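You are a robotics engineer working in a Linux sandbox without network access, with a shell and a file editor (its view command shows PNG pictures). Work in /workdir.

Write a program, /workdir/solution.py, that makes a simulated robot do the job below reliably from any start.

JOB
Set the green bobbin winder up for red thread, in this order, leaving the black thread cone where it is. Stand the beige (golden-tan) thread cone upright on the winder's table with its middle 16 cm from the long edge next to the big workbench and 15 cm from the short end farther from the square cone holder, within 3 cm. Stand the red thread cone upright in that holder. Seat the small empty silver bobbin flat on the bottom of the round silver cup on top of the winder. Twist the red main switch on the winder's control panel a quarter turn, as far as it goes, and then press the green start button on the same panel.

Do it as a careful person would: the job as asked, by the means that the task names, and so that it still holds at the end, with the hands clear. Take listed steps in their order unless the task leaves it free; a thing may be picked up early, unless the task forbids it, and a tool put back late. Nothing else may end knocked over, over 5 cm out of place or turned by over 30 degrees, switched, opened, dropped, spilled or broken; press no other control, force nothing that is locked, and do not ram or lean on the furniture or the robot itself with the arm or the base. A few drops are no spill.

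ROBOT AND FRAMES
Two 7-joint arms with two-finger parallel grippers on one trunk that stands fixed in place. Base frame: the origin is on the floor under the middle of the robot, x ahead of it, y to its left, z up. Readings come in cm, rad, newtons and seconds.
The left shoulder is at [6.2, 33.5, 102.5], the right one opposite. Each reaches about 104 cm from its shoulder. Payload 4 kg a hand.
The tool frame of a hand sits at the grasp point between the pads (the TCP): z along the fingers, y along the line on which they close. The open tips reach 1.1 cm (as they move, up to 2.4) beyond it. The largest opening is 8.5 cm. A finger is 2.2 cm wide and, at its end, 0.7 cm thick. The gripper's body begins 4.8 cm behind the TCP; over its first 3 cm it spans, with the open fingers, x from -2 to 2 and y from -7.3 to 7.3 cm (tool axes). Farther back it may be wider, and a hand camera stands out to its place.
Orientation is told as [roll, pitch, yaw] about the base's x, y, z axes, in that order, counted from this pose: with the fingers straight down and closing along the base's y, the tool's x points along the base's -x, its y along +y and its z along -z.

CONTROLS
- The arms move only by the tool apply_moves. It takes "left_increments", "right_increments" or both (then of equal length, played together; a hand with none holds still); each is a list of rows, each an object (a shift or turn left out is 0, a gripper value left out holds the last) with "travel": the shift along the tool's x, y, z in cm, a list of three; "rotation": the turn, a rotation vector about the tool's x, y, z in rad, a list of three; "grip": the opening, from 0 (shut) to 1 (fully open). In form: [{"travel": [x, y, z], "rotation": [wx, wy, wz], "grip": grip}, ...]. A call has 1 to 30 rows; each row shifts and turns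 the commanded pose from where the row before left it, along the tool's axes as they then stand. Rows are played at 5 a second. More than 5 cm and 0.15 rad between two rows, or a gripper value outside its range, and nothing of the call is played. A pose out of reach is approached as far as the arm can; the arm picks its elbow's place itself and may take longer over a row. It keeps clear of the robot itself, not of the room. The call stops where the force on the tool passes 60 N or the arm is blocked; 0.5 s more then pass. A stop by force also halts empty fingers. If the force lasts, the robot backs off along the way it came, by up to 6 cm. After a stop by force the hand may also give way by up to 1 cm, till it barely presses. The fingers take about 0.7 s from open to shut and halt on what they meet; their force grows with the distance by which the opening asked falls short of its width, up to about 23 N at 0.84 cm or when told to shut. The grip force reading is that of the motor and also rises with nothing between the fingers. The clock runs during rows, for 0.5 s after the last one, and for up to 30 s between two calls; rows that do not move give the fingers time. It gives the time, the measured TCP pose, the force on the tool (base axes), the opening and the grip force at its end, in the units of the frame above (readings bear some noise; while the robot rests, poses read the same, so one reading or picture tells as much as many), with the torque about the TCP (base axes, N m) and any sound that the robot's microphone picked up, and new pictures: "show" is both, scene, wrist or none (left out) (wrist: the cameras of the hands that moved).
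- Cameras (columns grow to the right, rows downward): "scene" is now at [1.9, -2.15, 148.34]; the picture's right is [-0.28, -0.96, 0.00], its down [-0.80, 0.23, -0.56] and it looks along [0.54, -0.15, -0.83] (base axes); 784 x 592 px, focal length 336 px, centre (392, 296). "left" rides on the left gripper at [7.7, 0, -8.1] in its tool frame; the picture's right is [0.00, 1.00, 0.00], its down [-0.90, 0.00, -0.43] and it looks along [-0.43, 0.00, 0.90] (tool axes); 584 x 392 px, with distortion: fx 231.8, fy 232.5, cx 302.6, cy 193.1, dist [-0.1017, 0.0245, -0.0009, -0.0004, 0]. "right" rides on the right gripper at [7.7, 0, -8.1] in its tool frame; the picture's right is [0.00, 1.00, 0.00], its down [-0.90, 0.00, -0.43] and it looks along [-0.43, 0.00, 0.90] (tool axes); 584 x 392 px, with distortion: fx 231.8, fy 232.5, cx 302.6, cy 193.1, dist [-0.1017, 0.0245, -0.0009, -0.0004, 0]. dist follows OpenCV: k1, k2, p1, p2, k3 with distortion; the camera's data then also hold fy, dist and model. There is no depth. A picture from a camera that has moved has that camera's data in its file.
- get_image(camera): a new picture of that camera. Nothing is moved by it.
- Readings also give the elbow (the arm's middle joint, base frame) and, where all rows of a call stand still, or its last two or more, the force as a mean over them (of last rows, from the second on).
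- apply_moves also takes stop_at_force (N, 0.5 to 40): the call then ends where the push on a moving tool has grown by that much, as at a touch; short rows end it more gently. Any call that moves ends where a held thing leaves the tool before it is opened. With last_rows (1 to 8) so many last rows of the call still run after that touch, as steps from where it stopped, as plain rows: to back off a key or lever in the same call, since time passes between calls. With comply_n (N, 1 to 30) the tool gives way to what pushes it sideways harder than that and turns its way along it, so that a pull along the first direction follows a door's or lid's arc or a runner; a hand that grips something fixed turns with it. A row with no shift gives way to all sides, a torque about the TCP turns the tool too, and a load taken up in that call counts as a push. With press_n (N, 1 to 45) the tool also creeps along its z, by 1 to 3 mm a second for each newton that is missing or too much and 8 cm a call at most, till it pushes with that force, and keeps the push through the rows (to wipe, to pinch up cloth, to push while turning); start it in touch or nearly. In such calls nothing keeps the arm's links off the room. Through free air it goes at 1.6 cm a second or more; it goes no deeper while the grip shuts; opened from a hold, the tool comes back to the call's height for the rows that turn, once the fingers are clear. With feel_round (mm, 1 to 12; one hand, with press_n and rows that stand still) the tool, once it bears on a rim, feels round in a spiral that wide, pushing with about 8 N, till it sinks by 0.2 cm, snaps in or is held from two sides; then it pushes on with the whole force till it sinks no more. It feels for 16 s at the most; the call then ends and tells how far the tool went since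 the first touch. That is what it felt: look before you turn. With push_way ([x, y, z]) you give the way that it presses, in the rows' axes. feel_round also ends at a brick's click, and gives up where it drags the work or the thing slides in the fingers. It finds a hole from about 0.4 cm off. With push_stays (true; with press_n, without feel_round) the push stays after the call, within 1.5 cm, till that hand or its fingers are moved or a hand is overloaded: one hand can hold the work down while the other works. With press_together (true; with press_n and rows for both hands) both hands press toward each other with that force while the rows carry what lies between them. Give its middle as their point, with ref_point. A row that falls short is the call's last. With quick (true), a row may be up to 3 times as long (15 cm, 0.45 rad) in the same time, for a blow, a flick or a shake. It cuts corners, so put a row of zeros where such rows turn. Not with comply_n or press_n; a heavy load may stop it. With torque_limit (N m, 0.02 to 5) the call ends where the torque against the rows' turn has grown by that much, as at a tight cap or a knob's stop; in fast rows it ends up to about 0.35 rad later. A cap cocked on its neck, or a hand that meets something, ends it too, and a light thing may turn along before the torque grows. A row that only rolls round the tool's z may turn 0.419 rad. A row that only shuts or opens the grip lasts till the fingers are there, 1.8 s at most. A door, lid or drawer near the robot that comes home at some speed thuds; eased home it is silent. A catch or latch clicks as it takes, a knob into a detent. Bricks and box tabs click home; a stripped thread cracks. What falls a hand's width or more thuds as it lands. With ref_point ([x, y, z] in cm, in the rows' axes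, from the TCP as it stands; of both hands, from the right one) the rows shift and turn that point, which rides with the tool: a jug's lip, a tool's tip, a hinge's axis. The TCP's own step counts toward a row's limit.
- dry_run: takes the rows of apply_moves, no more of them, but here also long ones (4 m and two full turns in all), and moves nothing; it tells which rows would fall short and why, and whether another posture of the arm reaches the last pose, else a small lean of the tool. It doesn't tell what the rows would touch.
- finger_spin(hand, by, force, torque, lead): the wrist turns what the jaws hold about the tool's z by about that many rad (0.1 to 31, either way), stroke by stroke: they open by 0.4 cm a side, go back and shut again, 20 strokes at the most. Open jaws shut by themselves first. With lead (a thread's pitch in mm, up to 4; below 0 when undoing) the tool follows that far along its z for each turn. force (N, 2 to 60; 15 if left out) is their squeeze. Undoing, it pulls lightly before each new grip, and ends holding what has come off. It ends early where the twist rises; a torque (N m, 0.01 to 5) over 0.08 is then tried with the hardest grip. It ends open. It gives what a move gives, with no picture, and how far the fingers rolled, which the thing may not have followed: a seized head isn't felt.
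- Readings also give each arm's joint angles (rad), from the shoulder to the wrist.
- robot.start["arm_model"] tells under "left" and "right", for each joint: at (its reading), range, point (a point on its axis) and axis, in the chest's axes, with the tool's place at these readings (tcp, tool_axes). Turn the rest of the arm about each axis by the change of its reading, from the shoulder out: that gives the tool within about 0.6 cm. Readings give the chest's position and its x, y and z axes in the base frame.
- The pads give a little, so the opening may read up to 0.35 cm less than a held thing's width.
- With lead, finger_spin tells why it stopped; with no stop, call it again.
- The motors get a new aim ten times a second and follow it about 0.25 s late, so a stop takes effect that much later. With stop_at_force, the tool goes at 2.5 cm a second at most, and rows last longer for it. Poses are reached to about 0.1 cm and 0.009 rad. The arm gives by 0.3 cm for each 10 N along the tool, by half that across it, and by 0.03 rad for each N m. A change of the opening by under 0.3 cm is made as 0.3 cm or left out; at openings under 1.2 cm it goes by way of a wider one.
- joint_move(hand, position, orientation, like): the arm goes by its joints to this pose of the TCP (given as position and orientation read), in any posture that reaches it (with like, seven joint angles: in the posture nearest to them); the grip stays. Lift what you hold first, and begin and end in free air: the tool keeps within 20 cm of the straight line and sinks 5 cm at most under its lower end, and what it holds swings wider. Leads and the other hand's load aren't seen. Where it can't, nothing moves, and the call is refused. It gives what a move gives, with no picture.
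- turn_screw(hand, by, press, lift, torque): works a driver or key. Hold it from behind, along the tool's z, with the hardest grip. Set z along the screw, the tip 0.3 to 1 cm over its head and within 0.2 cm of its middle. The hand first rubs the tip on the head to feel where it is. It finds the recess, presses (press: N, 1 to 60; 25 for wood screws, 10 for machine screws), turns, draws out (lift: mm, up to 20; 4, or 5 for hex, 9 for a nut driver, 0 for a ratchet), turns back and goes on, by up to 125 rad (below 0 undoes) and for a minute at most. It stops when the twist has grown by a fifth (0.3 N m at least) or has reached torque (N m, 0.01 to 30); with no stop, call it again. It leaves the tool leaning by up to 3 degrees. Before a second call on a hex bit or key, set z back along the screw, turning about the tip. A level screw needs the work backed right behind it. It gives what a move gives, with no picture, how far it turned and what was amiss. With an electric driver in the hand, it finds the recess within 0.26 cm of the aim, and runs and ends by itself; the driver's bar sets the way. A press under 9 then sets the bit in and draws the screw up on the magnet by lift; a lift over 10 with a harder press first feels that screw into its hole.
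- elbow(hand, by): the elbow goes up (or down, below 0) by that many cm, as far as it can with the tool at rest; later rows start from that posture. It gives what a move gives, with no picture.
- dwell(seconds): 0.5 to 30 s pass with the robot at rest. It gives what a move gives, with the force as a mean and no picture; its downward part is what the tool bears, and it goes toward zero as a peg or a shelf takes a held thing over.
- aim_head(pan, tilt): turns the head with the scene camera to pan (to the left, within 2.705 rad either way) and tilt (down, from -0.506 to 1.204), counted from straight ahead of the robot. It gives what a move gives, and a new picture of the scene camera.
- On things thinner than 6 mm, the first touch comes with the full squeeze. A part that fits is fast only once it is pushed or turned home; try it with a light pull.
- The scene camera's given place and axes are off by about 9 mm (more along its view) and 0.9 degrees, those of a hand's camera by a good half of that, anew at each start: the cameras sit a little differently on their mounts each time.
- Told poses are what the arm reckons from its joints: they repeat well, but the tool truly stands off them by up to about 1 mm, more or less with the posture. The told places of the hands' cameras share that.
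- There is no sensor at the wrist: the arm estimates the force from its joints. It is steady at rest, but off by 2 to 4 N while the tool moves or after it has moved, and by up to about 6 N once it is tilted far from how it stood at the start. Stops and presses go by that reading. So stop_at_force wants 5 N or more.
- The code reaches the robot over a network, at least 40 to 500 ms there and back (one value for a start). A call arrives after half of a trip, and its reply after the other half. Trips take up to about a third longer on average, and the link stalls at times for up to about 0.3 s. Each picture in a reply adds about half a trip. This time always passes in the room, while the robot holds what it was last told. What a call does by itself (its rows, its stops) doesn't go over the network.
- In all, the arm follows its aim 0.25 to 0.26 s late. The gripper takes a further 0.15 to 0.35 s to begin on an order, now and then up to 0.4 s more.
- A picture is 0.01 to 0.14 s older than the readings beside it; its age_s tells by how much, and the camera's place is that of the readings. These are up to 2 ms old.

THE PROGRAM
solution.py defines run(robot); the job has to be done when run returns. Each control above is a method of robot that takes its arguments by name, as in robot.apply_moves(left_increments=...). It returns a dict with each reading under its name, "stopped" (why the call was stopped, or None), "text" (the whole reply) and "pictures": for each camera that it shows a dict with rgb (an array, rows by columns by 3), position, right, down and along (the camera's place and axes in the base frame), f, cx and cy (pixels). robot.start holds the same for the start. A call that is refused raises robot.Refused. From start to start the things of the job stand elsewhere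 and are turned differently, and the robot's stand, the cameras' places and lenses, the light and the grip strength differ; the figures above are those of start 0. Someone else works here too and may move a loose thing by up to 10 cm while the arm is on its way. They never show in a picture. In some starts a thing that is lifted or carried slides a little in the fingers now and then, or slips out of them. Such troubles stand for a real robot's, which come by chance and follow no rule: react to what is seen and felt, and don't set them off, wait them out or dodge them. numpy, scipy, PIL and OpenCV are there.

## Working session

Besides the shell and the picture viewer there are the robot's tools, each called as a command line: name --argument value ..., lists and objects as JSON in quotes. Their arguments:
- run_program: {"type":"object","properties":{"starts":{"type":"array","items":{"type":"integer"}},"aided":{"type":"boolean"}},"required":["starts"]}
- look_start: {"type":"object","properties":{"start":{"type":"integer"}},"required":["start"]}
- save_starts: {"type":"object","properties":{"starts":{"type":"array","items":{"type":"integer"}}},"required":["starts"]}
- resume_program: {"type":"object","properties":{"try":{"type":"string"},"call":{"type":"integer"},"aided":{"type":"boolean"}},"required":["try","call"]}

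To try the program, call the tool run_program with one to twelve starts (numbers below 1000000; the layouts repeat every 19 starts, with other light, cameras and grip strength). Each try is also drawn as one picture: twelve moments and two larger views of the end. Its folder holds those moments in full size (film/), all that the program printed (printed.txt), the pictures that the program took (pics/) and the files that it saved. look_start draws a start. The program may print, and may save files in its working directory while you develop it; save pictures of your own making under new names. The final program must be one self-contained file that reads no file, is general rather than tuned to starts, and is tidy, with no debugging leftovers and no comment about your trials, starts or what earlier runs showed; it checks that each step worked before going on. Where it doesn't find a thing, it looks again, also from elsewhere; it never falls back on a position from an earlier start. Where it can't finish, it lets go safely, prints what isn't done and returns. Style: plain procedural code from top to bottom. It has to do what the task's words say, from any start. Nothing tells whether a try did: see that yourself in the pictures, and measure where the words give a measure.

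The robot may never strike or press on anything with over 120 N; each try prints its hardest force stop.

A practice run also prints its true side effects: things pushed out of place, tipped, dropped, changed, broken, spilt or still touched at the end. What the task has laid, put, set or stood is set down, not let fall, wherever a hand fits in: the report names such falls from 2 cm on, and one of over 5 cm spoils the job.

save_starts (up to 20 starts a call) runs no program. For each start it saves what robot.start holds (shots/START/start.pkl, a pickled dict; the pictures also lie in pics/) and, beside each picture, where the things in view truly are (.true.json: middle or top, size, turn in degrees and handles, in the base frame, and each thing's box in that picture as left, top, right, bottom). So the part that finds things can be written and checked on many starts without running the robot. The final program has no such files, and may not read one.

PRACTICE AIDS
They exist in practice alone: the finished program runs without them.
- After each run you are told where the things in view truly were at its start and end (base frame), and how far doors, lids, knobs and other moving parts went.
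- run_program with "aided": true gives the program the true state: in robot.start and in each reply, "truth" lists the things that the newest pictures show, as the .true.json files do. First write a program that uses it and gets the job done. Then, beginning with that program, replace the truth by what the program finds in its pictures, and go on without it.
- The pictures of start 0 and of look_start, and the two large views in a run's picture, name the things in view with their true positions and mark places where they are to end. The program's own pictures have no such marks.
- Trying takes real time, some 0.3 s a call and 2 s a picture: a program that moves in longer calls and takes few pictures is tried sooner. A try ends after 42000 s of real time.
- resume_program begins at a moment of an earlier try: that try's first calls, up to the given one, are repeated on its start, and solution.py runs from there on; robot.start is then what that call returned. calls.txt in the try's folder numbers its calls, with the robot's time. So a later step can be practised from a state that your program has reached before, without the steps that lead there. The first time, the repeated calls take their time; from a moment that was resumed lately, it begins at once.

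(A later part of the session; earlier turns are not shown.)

```bash
cd /workdir && cat src/a_model.py
```

```text
"""Set the bobbin winder up for red thread.

Lengths are in cm, angles in rad, and poses are 4 x 4 matrices. The table frame has its origin in the middle of the
table's top, x from the holder's end to the far end, y toward the workbench and z up. The dict `job` holds the robot,
its newest readings and all that has been seen so far.
"""
import itertools

import cv2
import numpy as np
from scipy.ndimage import map_coordinates
from scipy.optimize import least_squares
from scipy.sparse.csgraph import dijkstra
from scipy.spatial.transform import Rotation

# The build of the winder and its table, in the table frame.
TABLE_HEIGHT = 78.0
TABLE_HALF = np.array([40.0, 22.0])
BEIGE_PLACE = np.array([TABLE_HALF[0] - 15.0, TABLE_HALF[1] - 16.0, 0.0])
HOLDER = np.array([-30.03, 6.05, 0.5])
CUP = np.array([4.97, -2.88, 3.6])
# The panel frame: origin on the switch's axis, x to the right, y up the panel, z out of it.
PANEL = np.array([[1, 0, 0, -16.7], [0, 0.5, -0.866025, -6.95], [0, 0.866025, 0.5, 8.5], [0, 0, 0, 1]])
BUTTON = np.array([9.4, 0.62, 1.2])
SWITCH_OFF, SWITCH_ON = np.pi / 4, -np.pi / 4

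# Loose things as stacks of (radius, bottom, top) along their own z.
CONE_SHAPE = [(3.5, 0.0, 3.0), (3.2, 3.0, 7.0), (2.85, 7.0, 10.8), (1.0, 10.8, 12.8)]
CONE_TAPER = 0.175
SHAPES = {"beige": CONE_SHAPE, "red": CONE_SHAPE, "black": CONE_SHAPE, "bobbin": [(1.25, 0.0, 1.4)]}

STEPS = {"beige": "stand the beige cone on the table", "red": "stand the red cone in the holder",
         "bobbin": "seat the bobbin in the cup", "switch": "turn the main switch on",
         "button": "press the start button"}
# Where each thing goes, and how far off that place it may be put.
PLACES = {"beige": (BEIGE_PLACE, 1.2), "red": (HOLDER, 0.0), "bobbin": (CUP, 0.0)}

FULL_OPENING = 8.5
FINGERS_DOWN = np.diag([-1.0, 1.0, -1.0])
HAND_CAMERA = np.array([[0, -0.9028, -0.4301, 7.7], [1, 0, 0, 0], [0, -0.4301, 0.9028, -8.1], [0, 0, 0, 1]])
# The least room on a way: as it is first planned, and as it is planned anew with the thing already in the hand.
PLANNED_GAP, LEAST_GAP = 0.55, 0.2


# ---------------------------------------------------------------- poses

def shift(x=0.0, y=0.0, z=0.0):
    pose = np.eye(4)
    pose[:3, 3] = x, y, z
    return pose


def turn(x=0.0, y=0.0, z=0.0):
    pose = np.eye(4)
    pose[:3, :3] = Rotation.from_rotvec([x, y, z]).as_matrix()
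    return pose


def unit(v):
    return v / np.maximum(np.linalg.norm(v, axis=-1, keepdims=True), 1e-9)


def carry_points(pose, points):
    return np.asarray(points, float) @ pose[:3, :3].T + pose[:3, 3]


def pointing(yaw, tilt):
    """The tool leaning by tilt from straight down toward the heading yaw, with its camera on the upper side."""
    return turn(z=yaw) @ turn(y=-tilt) @ turn(x=np.pi)


def turn_between(a, b):
    """The rotation vectors, in base axes, that take the poses a to the poses b."""
    relative = b[..., :3, :3] @ np.swapaxes(a[..., :3, :3], -1, -2)
    return Rotation.from_matrix(relative.reshape(-1, 3, 3)).as_rotvec().reshape(relative.shape[:-1])


def line_of_poses(a, b, step, step_turn):
    """Even steps from the poses a (left out) to the poses b."""
    way, spin = b[..., :3, 3] - a[..., :3, 3], turn_between(a, b)
    count = max(np.linalg.norm(way, axis=-1).max() / step, np.linalg.norm(spin, axis=-1).max() / step_turn, 1)
    poses = []
    for part in np.linspace(0, 1, int(np.ceil(count)) + 1)[1:]:
        pose = np.array(np.broadcast_arrays(a, b)[0])
        pose[..., :3, :3] = Rotation.from_rotvec(spin * part).as_matrix() @ a[..., :3, :3]
        pose[..., :3, 3] += way * part
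        poses.append(pose)
    return poses


# ---------------------------------------------------------------- the arms

def forward(arm, q):
    """For rows of joint angles: points on the joints' axes, those axes, and the tool's poses."""
    frame = np.broadcast_to(np.eye(4), (len(q), 4, 4))
    points, axes = [], []
    for axis, point, twist, angle in zip(arm["axis"], arm["point"], arm["twist"], (q - arm["at"]).T):
        points.append(frame[:, :3, :3] @ point + frame[:, :3, 3])
        axes.append(frame[:, :3, :3] @ axis)
        angle = angle[:, None, None]
        frame = frame @ (np.eye(4) + np.sin(angle) * twist + (1 - np.cos(angle)) * (twist @ twist))
    return np.stack(points, 1), np.stack(axes, 1), frame @ arm["tool"]


def read_arm(start, hand):
    model = start["arm_model"][hand]
    chest = shift(*start["chest position"])
    chest[:3, :3] = np.transpose(start["chest axes"])
    tool = shift(*model["tcp"])
    tool[:3, :3] = Rotation.from_matrix(np.transpose(model["tool_axes"])).as_matrix()
    arm = {"axis": unit(np.array(model["axis"]) @ chest[:3, :3].T), "point": carry_points(chest, model["point"]),
           "at": np.array(model["at"]), "range": np.array(model["range"]), "tool": chest @ tool,
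           "twist": np.zeros((7, 4, 4))}
    for twist, axis, point in zip(arm["twist"], arm["axis"], arm["point"]):
        twist[:3, :3] = np.cross(np.eye(3), axis)
        twist[:3, 3] = np.cross(point, axis)
    points, axes, tool = (part[0] for part in forward(arm, np.zeros((1, 7))))
    arm["sign"] = np.sign(axes[np.arange(7), [2, 1, 2, 1, 2, 1, 2]])
    arm["shoulder"] = np.array([*points[0, :2], points[1, 2]])
    arm["lengths"] = np.diff([points[1, 2], points[3, 2], points[5, 2], tool[2, 3]])
    arm["straight"] = tool[:3, :3]
    return arm


def settle(arm, q, poses, rounds=3):
    """Bring the tool to the poses by the least joint motion, as the arm itself does. Also tells where that worked."""
    for done in range(rounds + 1):
        points, axes, tool = forward(arm, q)
        miss = np.concatenate([(poses[..., :3, 3] - tool[:, :3, 3]) / 100, turn_between(tool, poses)], 1)
        if done == rounds:
            return q, np.abs(miss).max(1) < 0.002
        rates = np.concatenate([np.cross(axes, tool[:, None, :3, 3] - points) / 100, axes], 2)
        push = np.linalg.solve(np.swapaxes(rates, 1, 2) @ rates + 2e-5 * np.eye(6), miss[..., None])
        q = q + np.clip((rates @ push)[..., 0], -0.5, 0.5)


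def ball_joint_angles(frames, flip):
    """The turns about z, y and z that give the frames; flip (1 or -1) picks one of the two ways."""
    return [np.arctan2(flip * frames[:, 1, 2], flip * frames[:, 0, 2]),
            flip * np.arccos(np.clip(frames[:, 2, 2], -1, 1)),
            np.arctan2(flip * frames[:, 2, 1], -flip * frames[:, 2, 0])]


def postures(arm, poses, swings=(-1.05, -0.7, -0.35, 0.0, 0.35, 0.7, 1.05)):
    """Joint angles that reach the poses with the elbow swung from upright by each swing, and the pose each is for."""
    upper, fore, hand = arm["lengths"]
    lines = poses[:, :3, 3] - hand * poses[:, :3, 2] - arm["shoulder"]
    spans = np.linalg.norm(lines, axis=1)
    near = np.flatnonzero((spans < upper + fore - 0.1) & (spans > abs(upper - fore) + 5))
    cases = np.array(list(itertools.product(near, swings, (1, -1)))).reshape(-1, 3)
    which, swing, flip = cases[:, 0].astype(int), cases[:, 1:2], cases[:, 2]
    if not len(which):
        return np.zeros((0, 7)), which
    span, along = spans[which, None], unit(lines[which])
    side = unit(np.cross(along, [0, 0, 1]))
    reach = (span ** 2 + upper ** 2 - fore ** 2) / (2 * span)
    out = np.cos(swing) * np.cross(side, along) + np.sin(swing) * side
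    elbow = reach * along + np.sqrt(upper ** 2 - reach ** 2) * out
    first, second = unit(elbow), unit(lines[which] - elbow)
    hinge = unit(np.cross(first, second))
    wrist = np.stack([np.cross(hinge, second), hinge, second], 1) @ poses[which, :3, :3] @ arm["straight"].T
    q = np.stack(ball_joint_angles(np.stack([np.cross(hinge, first), hinge, first], 2), np.ones(len(which)))
                 + [np.arccos(np.clip((first * second).sum(1), -1, 1))] + ball_joint_angles(wrist, flip), 1)
    q, reached = settle(arm, q * arm["sign"], poses[which], 4)
    q = (q + np.pi) % (2 * np.pi) - np.pi
    good = reached & (joint_room(arm, q) > 0.12)
    return q[good], which[good]


def joint_room(arm, q):
    return np.minimum(q - arm["range"][:, 0], arm["range"][:, 1] - q).min(-1)


def tip_reach(width):
    """How far the fingertips stand beyond the TCP at this opening."""
    return np.sqrt(32.66 - (width / 2 - 0.55) ** 2) - 3.255


def hand_balls(width):
    """The hand as balls (x, y, z, radius) in the tool frame; the first twelve are the pads."""
    tip, half = tip_reach(width), width / 2
    pads = [(x, s * (half + 0.35), tip - back, 0.45) for s in (-1, 1) for x in (-0.65, 0.65) for back in (0.45, 1.7, 3)]
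    links = [(0, s * y, z, r) for s in (-1, 1) for y, z, r in
             [(half + 1.2, tip - 4.6, 1.4), (0.55 * half + 1.3, tip - 7, 2.0), (4.7 + 0.25 * half, tip - 7.4, 1.6),
              (4.7, -9, 1.9)]]
    body = [(0, 0, -8.7, 3.9), (0, 0, -12.5, 4.3), (0, 0, -17, 4.8), (0, 0, -22, 5.2), (0, 0, -26.5, 5.5),
            (8.4, 0, -9.6, 3.2), (5.5, 0, -12.5, 2.8), (6, -2.8, -17, 3.2), (6, 2.8, -17, 3.2)]
    return np.array(pads + links + body)


def arm_balls(arm, q, width):
    """The middles and radii of the balls that enclose hand and arm, for rows of joint angles."""
    points, _, tool = forward(arm, q)
    balls = hand_balls(width)
    hand = balls[:, :3] @ np.swapaxes(tool[:, :3, :3], 1, 2) + tool[:, None, :3, 3]
    upper = points[:, [1]] + np.array([0.45, 0.63, 0.82, 1.0])[:, None] * (points[:, [3]] - points[:, [1]])
    fore = points[:, [3]] + np.array([0.25, 0.5, 0.75, 1.0])[:, None] * (points[:, [5]] - points[:, [3]])
    return np.concatenate([hand, upper, fore], 1), np.r_[balls[:, 3], 6.0, 6.0, 6.5, 7.5, 6.0, 5.5, 5.5, 6.5]


# ---------------------------------------------------------------- what is in the way

def box(frame, low, high):
    low, high = np.array(low, float), np.array(high, float)
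    return np.linalg.inv(frame @ shift(*(low + high) / 2)), (high - low) / 2, 0.0, None


def drum(frame, radius, bottom, top, ring=0.0):
    """A cylinder about z or, given a ring's radius, a wall that reaches radius to each side of that ring."""
    return np.linalg.inv(frame @ shift(z=(bottom + top) / 2)), np.array([radius, 0, (top - bottom) / 2]), 0.0, ring


def rod(a, b, radius):
    a, b = np.array(a, float), np.array(b, float)
    frame = shift(*(a + b) / 2)
    frame[:3, :3] = Rotation.align_vectors([unit(b - a + 1e-6)], [[0, 0, 1]])[0].as_matrix()
    return np.linalg.inv(frame), np.array([0, 0, np.linalg.norm(b - a) / 2]), radius, None


def distance_to(solids, points):
    """The distance from each point to the nearest solid, below zero inside one."""
    flat = np.asarray(points, np.float32).reshape(-1, 3).T
    nearest = np.full(flat.shape[1], 99.0, np.float32)
    for inverse, half, rounding, ring in solids:
        local = np.float32(inverse[:3, :3]) @ flat + np.float32(inverse[:3, 3:])
        if ring is not None:
            local[0], local[1] = np.hypot(local[0], local[1]) - ring, 0
        over = np.abs(local) - np.float32(half)[:, None]
        outside = np.sqrt((np.maximum(over, 0) ** 2).sum(0))
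        nearest = np.minimum(nearest, outside + np.minimum(over.max(0), 0) - rounding)
    return nearest.reshape(np.shape(points)[:-1])


def winder_solids(table):
    panel, motor = table @ PANEL, table @ shift(0, 8, 8.5) @ turn(y=np.pi / 2)
    return [box(table, (-22, -6.9, 0), (11.7, 13.2, 3)), box(table, (-11.3, 4.4, 12), (-4.6, 11.4, 17)),
            box(table, (-21.9, -5, 3), (-2.3, -1.5, 10)), box(panel, (-5.2, -4.8, -2.7), (14.4, 4.9, 0)),
            drum(panel, 2.1, 0, 3.5), drum(panel @ shift(*BUTTON[:2]), 1.75, 0, BUTTON[2]),
            drum(motor, 5.5, -15.7, 1.5), drum(motor, 2.6, 1.5, 3.9)]


def room_solids(table):
    """The space to keep out of around the table: the workbench with its bags, the heel nailer, the stands beyond."""
    nailer = table @ shift(-47, -71, 0) @ turn(z=0.49)
    return [box(table, (-39, 35, -78), (250, 140, 13)), box(table, (-26, 40, 0), (36, 100, 33)),
            box(nailer, (-32, -30, -78), (19, 31, 21)), drum(nailer, 9, 21, 72),
            box(nailer, (-70, -22, 68), (24, 20, 120)), box(nailer, (-60, -18, -78), (-30, 18, 70)),
            box(nailer, (-32, 15, 26), (-14, 46, 64)), box(table, (75, -150, -78), (200, 35, 90))]


def thing_solids(job, without=()):
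    return [drum(pose, *part) for name, pose in job["things"].items() if name not in without for part in SHAPES[name]]


def arm_solids(job, hand):
    points, _, tool = (part[0] for part in forward(job["arms"][hand], joints(job, hand)[None]))
    return [rod(points[1], points[3], 7.5), rod(points[3], points[5], 7.0),
            rod(points[5], carry_points(tool, (0, 0, -14)), 6.5), box(tool, (-4, -7.5, -20), (11.5, 7.5, 2.5))]


def surroundings(job, hand, without=()):
    """All that this arm has to keep clear of, apart from the winder and the table. A missing cone may be anywhere."""
    table = job["table"]
    solids = [box(np.eye(4), (-14, -52, 80), (16, 52, 89.6)), rod((-3, 0, 90), (-3, 0, 140), 5),
              rod((-2, -6, 150), (-2, 6, 150), 10), box(table @ shift(*HOLDER[:2]), (-6, -6, 0), (6, 6, 1.5)),
              drum(table @ shift(*CUP), 0.15, 0, 0.4, ring=3.55)]
    solids += [rod(arm["point"][0], arm["shoulder"], 6.5) for arm in job["arms"].values()]
    solids += [solid for other in job["arms"] if other != hand for solid in arm_solids(job, other)]
    if any(cone not in job["things"] for cone in ("beige", "red", "black")):
        solids.append(box(table, (*-TABLE_HALF, 0), (*TABLE_HALF, CONE_SHAPE[-1][2])))
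    return solids + room_solids(table) + thing_solids(job, without)


def obstacles(job, hand, without=()):
    return winder_solids(job["table"]) + surroundings(job, hand, without)


def posture_cost(job, hand, q, width, solids):
    """For rows of joint angles: a cost for near obstacles, joint limits and a straight wrist, and the narrowest gap."""
    arm = job["arms"][hand]
    middles, radii = arm_balls(arm, q, width)
    gaps = distance_to(solids, middles)
    top = [box(job["table"], (*-TABLE_HALF, -78), (*TABLE_HALF, 0))]
    gaps[:, 12:] = np.minimum(gaps[:, 12:], distance_to(top, middles[:, 12:]))
    gaps -= radii
    room = joint_room(arm, q)
    cost = (4 * np.exp(-np.maximum(gaps, 0) / np.clip(0.4 + 0.25 * radii, 0, 2))).sum(1) ** 0.7
    cost += 6 * np.exp(-np.maximum(room, 0) / 0.12) + 3 * np.exp(-np.abs(q[:, 5]) / 0.15)
    return cost, np.where(room > 0.1, gaps.min(1), -1)


def follow(job, hand, q, corners, width, solids, load=None, cost=None, least=LEAST_GAP):
    """Work out straight tool moves through the corners from rows of joint angles, with load as balls in the tool frame.

    Gives the joint angles at the end and the highest cost so far, which is infinite where the move can't be made.
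    """
    arm = job["arms"][hand]
    q, cost = q.copy(), np.zeros(len(q)) if cost is None else cost.copy()
    alive = np.flatnonzero(np.isfinite(cost))
    for before, corner in zip([forward(arm, q)[2]] + corners, corners):
        before, corner = (np.broadcast_to(pose, (len(q), 4, 4)) for pose in (before, corner))
        for poses in line_of_poses(before, corner, 3.0, 0.2) if len(alive) else []:
            moved, reached = settle(arm, q[alive], poses[alive], 2)
            here, gap = posture_cost(job, hand, moved, width, solids)
            if load is not None:
                middles = load[alive, :, :3] @ np.swapaxes(poses[alive, :3, :3], 1, 2) + poses[alive, None, :3, 3]
                gap = np.minimum(gap, (distance_to(solids, middles) - load[alive, :, 3]).min(1))
            bent = np.abs(moved[:, 3]) > 0.12 + 0.5 * least
            good = reached & bent & (gap > least) & (np.abs(moved - q[alive]).max(1) < 0.5)
            q[alive], cost[alive] = moved, np.where(good, np.maximum(cost[alive], here), np.inf)
            alive = alive[good]
            if not len(alive):
                break
    return q, cost


# ---------------------------------------------------------------- moving

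def joints(job, hand):
    return np.array(job["now"][hand + "_joint angles"], float)


def tool_pose(reading, hand):
    pose = shift(*reading[hand + "_position"])
    pose[:3, :3] = Rotation.from_euler("xyz", reading[hand + "_orientation"]).as_matrix() @ FINGERS_DOWN
    return pose


def opening(job):
    return job["now"][job["hand"] + "_width"]


def go_straight(job, pose, step=2.5, step_turn=0.1, **options):
    """Move the working hand straight to the pose. Gives why it stopped short, or None."""
    hand = job["hand"]
    poses = [job["aim"][hand]] + line_of_poses(job["aim"][hand], pose, step, step_turn)
    steps = [np.linalg.inv(a) @ b for a, b in zip(poses, poses[1:])]
    rows = [{"travel": s[:3, 3].tolist(), "rotation": turn_between(np.eye(4), s).tolist()} for s in steps]
    for first in range(0, len(rows), 30):
        try:
            job["now"] = job["robot"].apply_moves(**{hand + "_increments": rows[first:first + 30]}, **options)
            why = job["now"]["stopped"]
        except job["robot"].Refused:
            why = "refused"
        if why:
            break
    reached = tool_pose(job["now"], hand)
    if not why and np.linalg.norm(reached[:3, 3] - pose[:3, 3]) > 1.0:
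        why = "fell short"
    job["aim"][hand] = reached if why else pose
    return why


def set_opening(job, width):
    rows = [{"grip": float(np.clip(width / FULL_OPENING, 0, 1))}, {}]
    job["now"] = job["robot"].apply_moves(**{job["hand"] + "_increments": rows})
    if job["now"]["stopped"]:
        job["aim"][job["hand"]] = tool_pose(job["now"], job["hand"])
    return opening(job)


def joint_route(job, hand, goal):
    """Joint angles to pass through on a free way to the goal, or None."""
    arm, start, solids = job["arms"][hand], joints(job, hand), obstacles(job, hand)
    width = job["now"][hand + "_width"]

    def gap_along(a, b):
        q = a + np.linspace(0, 1, int(np.abs(b - a).max() / 0.04) + 2)[:, None] * (b - a)
        lowest = forward(arm, q)[2][:, 2, 3].min() - TABLE_HEIGHT - 2.5
        return min(posture_cost(job, hand, q, width, solids)[1].min(), lowest)

    def raised(q):
        for height in (8, 16, 26):
            high, reached = settle(arm, q[None], shift(z=height) @ forward(arm, q[None])[2], 8)
            if reached[0]:
                yield high[0]

    at_ends = min(gap_along(start, start), gap_along(goal, goal))
    scatter = np.random.default_rng(0).normal(size=(400, 7)) * np.linspace(0.1, 0.9, 400)[:, None]
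    scatter += start + np.resize([0.15, 0.5, 0.85], (400, 1)) * (goal - start)
    scatter = scatter[posture_cost(job, hand, scatter, width, solids)[1] > 3]
    stops = [start, goal, *raised(start), *raised(goal), *scatter[:80]]
    for wanted in (min(2.5, at_ends - 0.3), min(1.2, at_ends - 0.6)):
        if gap_along(start, goal) > wanted:
            return [start, goal]
        outward = [q for q in stops if gap_along(start, q) > wanted]
        inward = [q for q in stops if gap_along(q, goal) > wanted]
        routes = [[start, a, b, goal] for a in outward for b in inward]
        routes.sort(key=lambda route: np.linalg.norm(np.diff(route, axis=0), axis=1).sum())
        for route in routes[:120]:
            if gap_along(route[1], route[2]) > wanted:
                return route
    return None


def go_by_joints(job, hand, route):
    """Run a joint route in pieces short enough for the tool to stay near a straight line."""
    arm = job["arms"][hand]
    pieces = [(a, b) for a, b in zip(route, route[1:]) if np.abs(b - a).max() > 0.003]
    while pieces:
        a, b = pieces.pop(0)
        first, middle, pose = forward(arm, np.array([a, (a + b) / 2, b]))[2]
        bulge = np.linalg.norm(middle[:3, 3] - (first[:3, 3] + pose[:3, 3]) / 2)
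        if bulge > 4.0 or np.abs(b - a).max() > 1.6:
            pieces[:0] = [(a, (a + b) / 2), ((a + b) / 2, b)]
            continue
        angles = Rotation.from_matrix(pose[:3, :3] @ FINGERS_DOWN).as_euler("xyz")
        try:
            job["now"] = job["robot"].joint_move(hand=hand, position=pose[:3, 3].tolist(), orientation=angles.tolist(),
                                                 like=b.tolist())
        except job["robot"].Refused:
            return False
        if job["now"]["stopped"] or np.abs(joints(job, hand) - b).max() > 0.25:
            job["aim"][hand] = tool_pose(job["now"], hand)
            return False
        job["aim"][hand] = pose
    return True


def go_to_best(job, hand, q, cost):
    """Take the arm to the cheapest of these postures that has a free way to it. Tells whether it got there."""
    cost = cost + 0.5 * np.abs(q - joints(job, hand)).max(1)
    for index in np.argsort(cost)[:6]:
        route = joint_route(job, hand, q[index]) if np.isfinite(cost[index]) else None
        if route is not None and go_by_joints(job, hand, route):
            return True
    return False


def park(job, hand):
    """Take an arm that isn't needed out of the space over the table."""
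    arm = job["arms"][hand]
    poses = np.array([shift(*arm["shoulder"][:2], height) @ turn(z=bearing) @ shift(reach) @ pointing(yaw, 0)
                      for bearing in np.radians(np.arange(-75, 76, 15)) for reach in (34, 44) for height in (112, 122)
                      for yaw in (-2.4, 0.0, 2.4)])
    q = np.vstack([postures(arm, poses, (-0.3, 0.0, 0.3))[0], joints(job, hand)])
    cost, gap = posture_cost(job, hand, q, FULL_OPENING, obstacles(job, hand))
    space = [box(job["table"], (-38, -22, 0), (40, 22, 80))]
    crowding = np.maximum(0, 22 - distance_to(space, arm_balls(arm, q, FULL_OPENING)[0]).min(1))
    if crowding[-1] > crowding[gap > 3].min(initial=99) + 3:
        go_to_best(job, hand, q, np.where(gap > 3, cost + 0.5 * crowding, np.inf))
```

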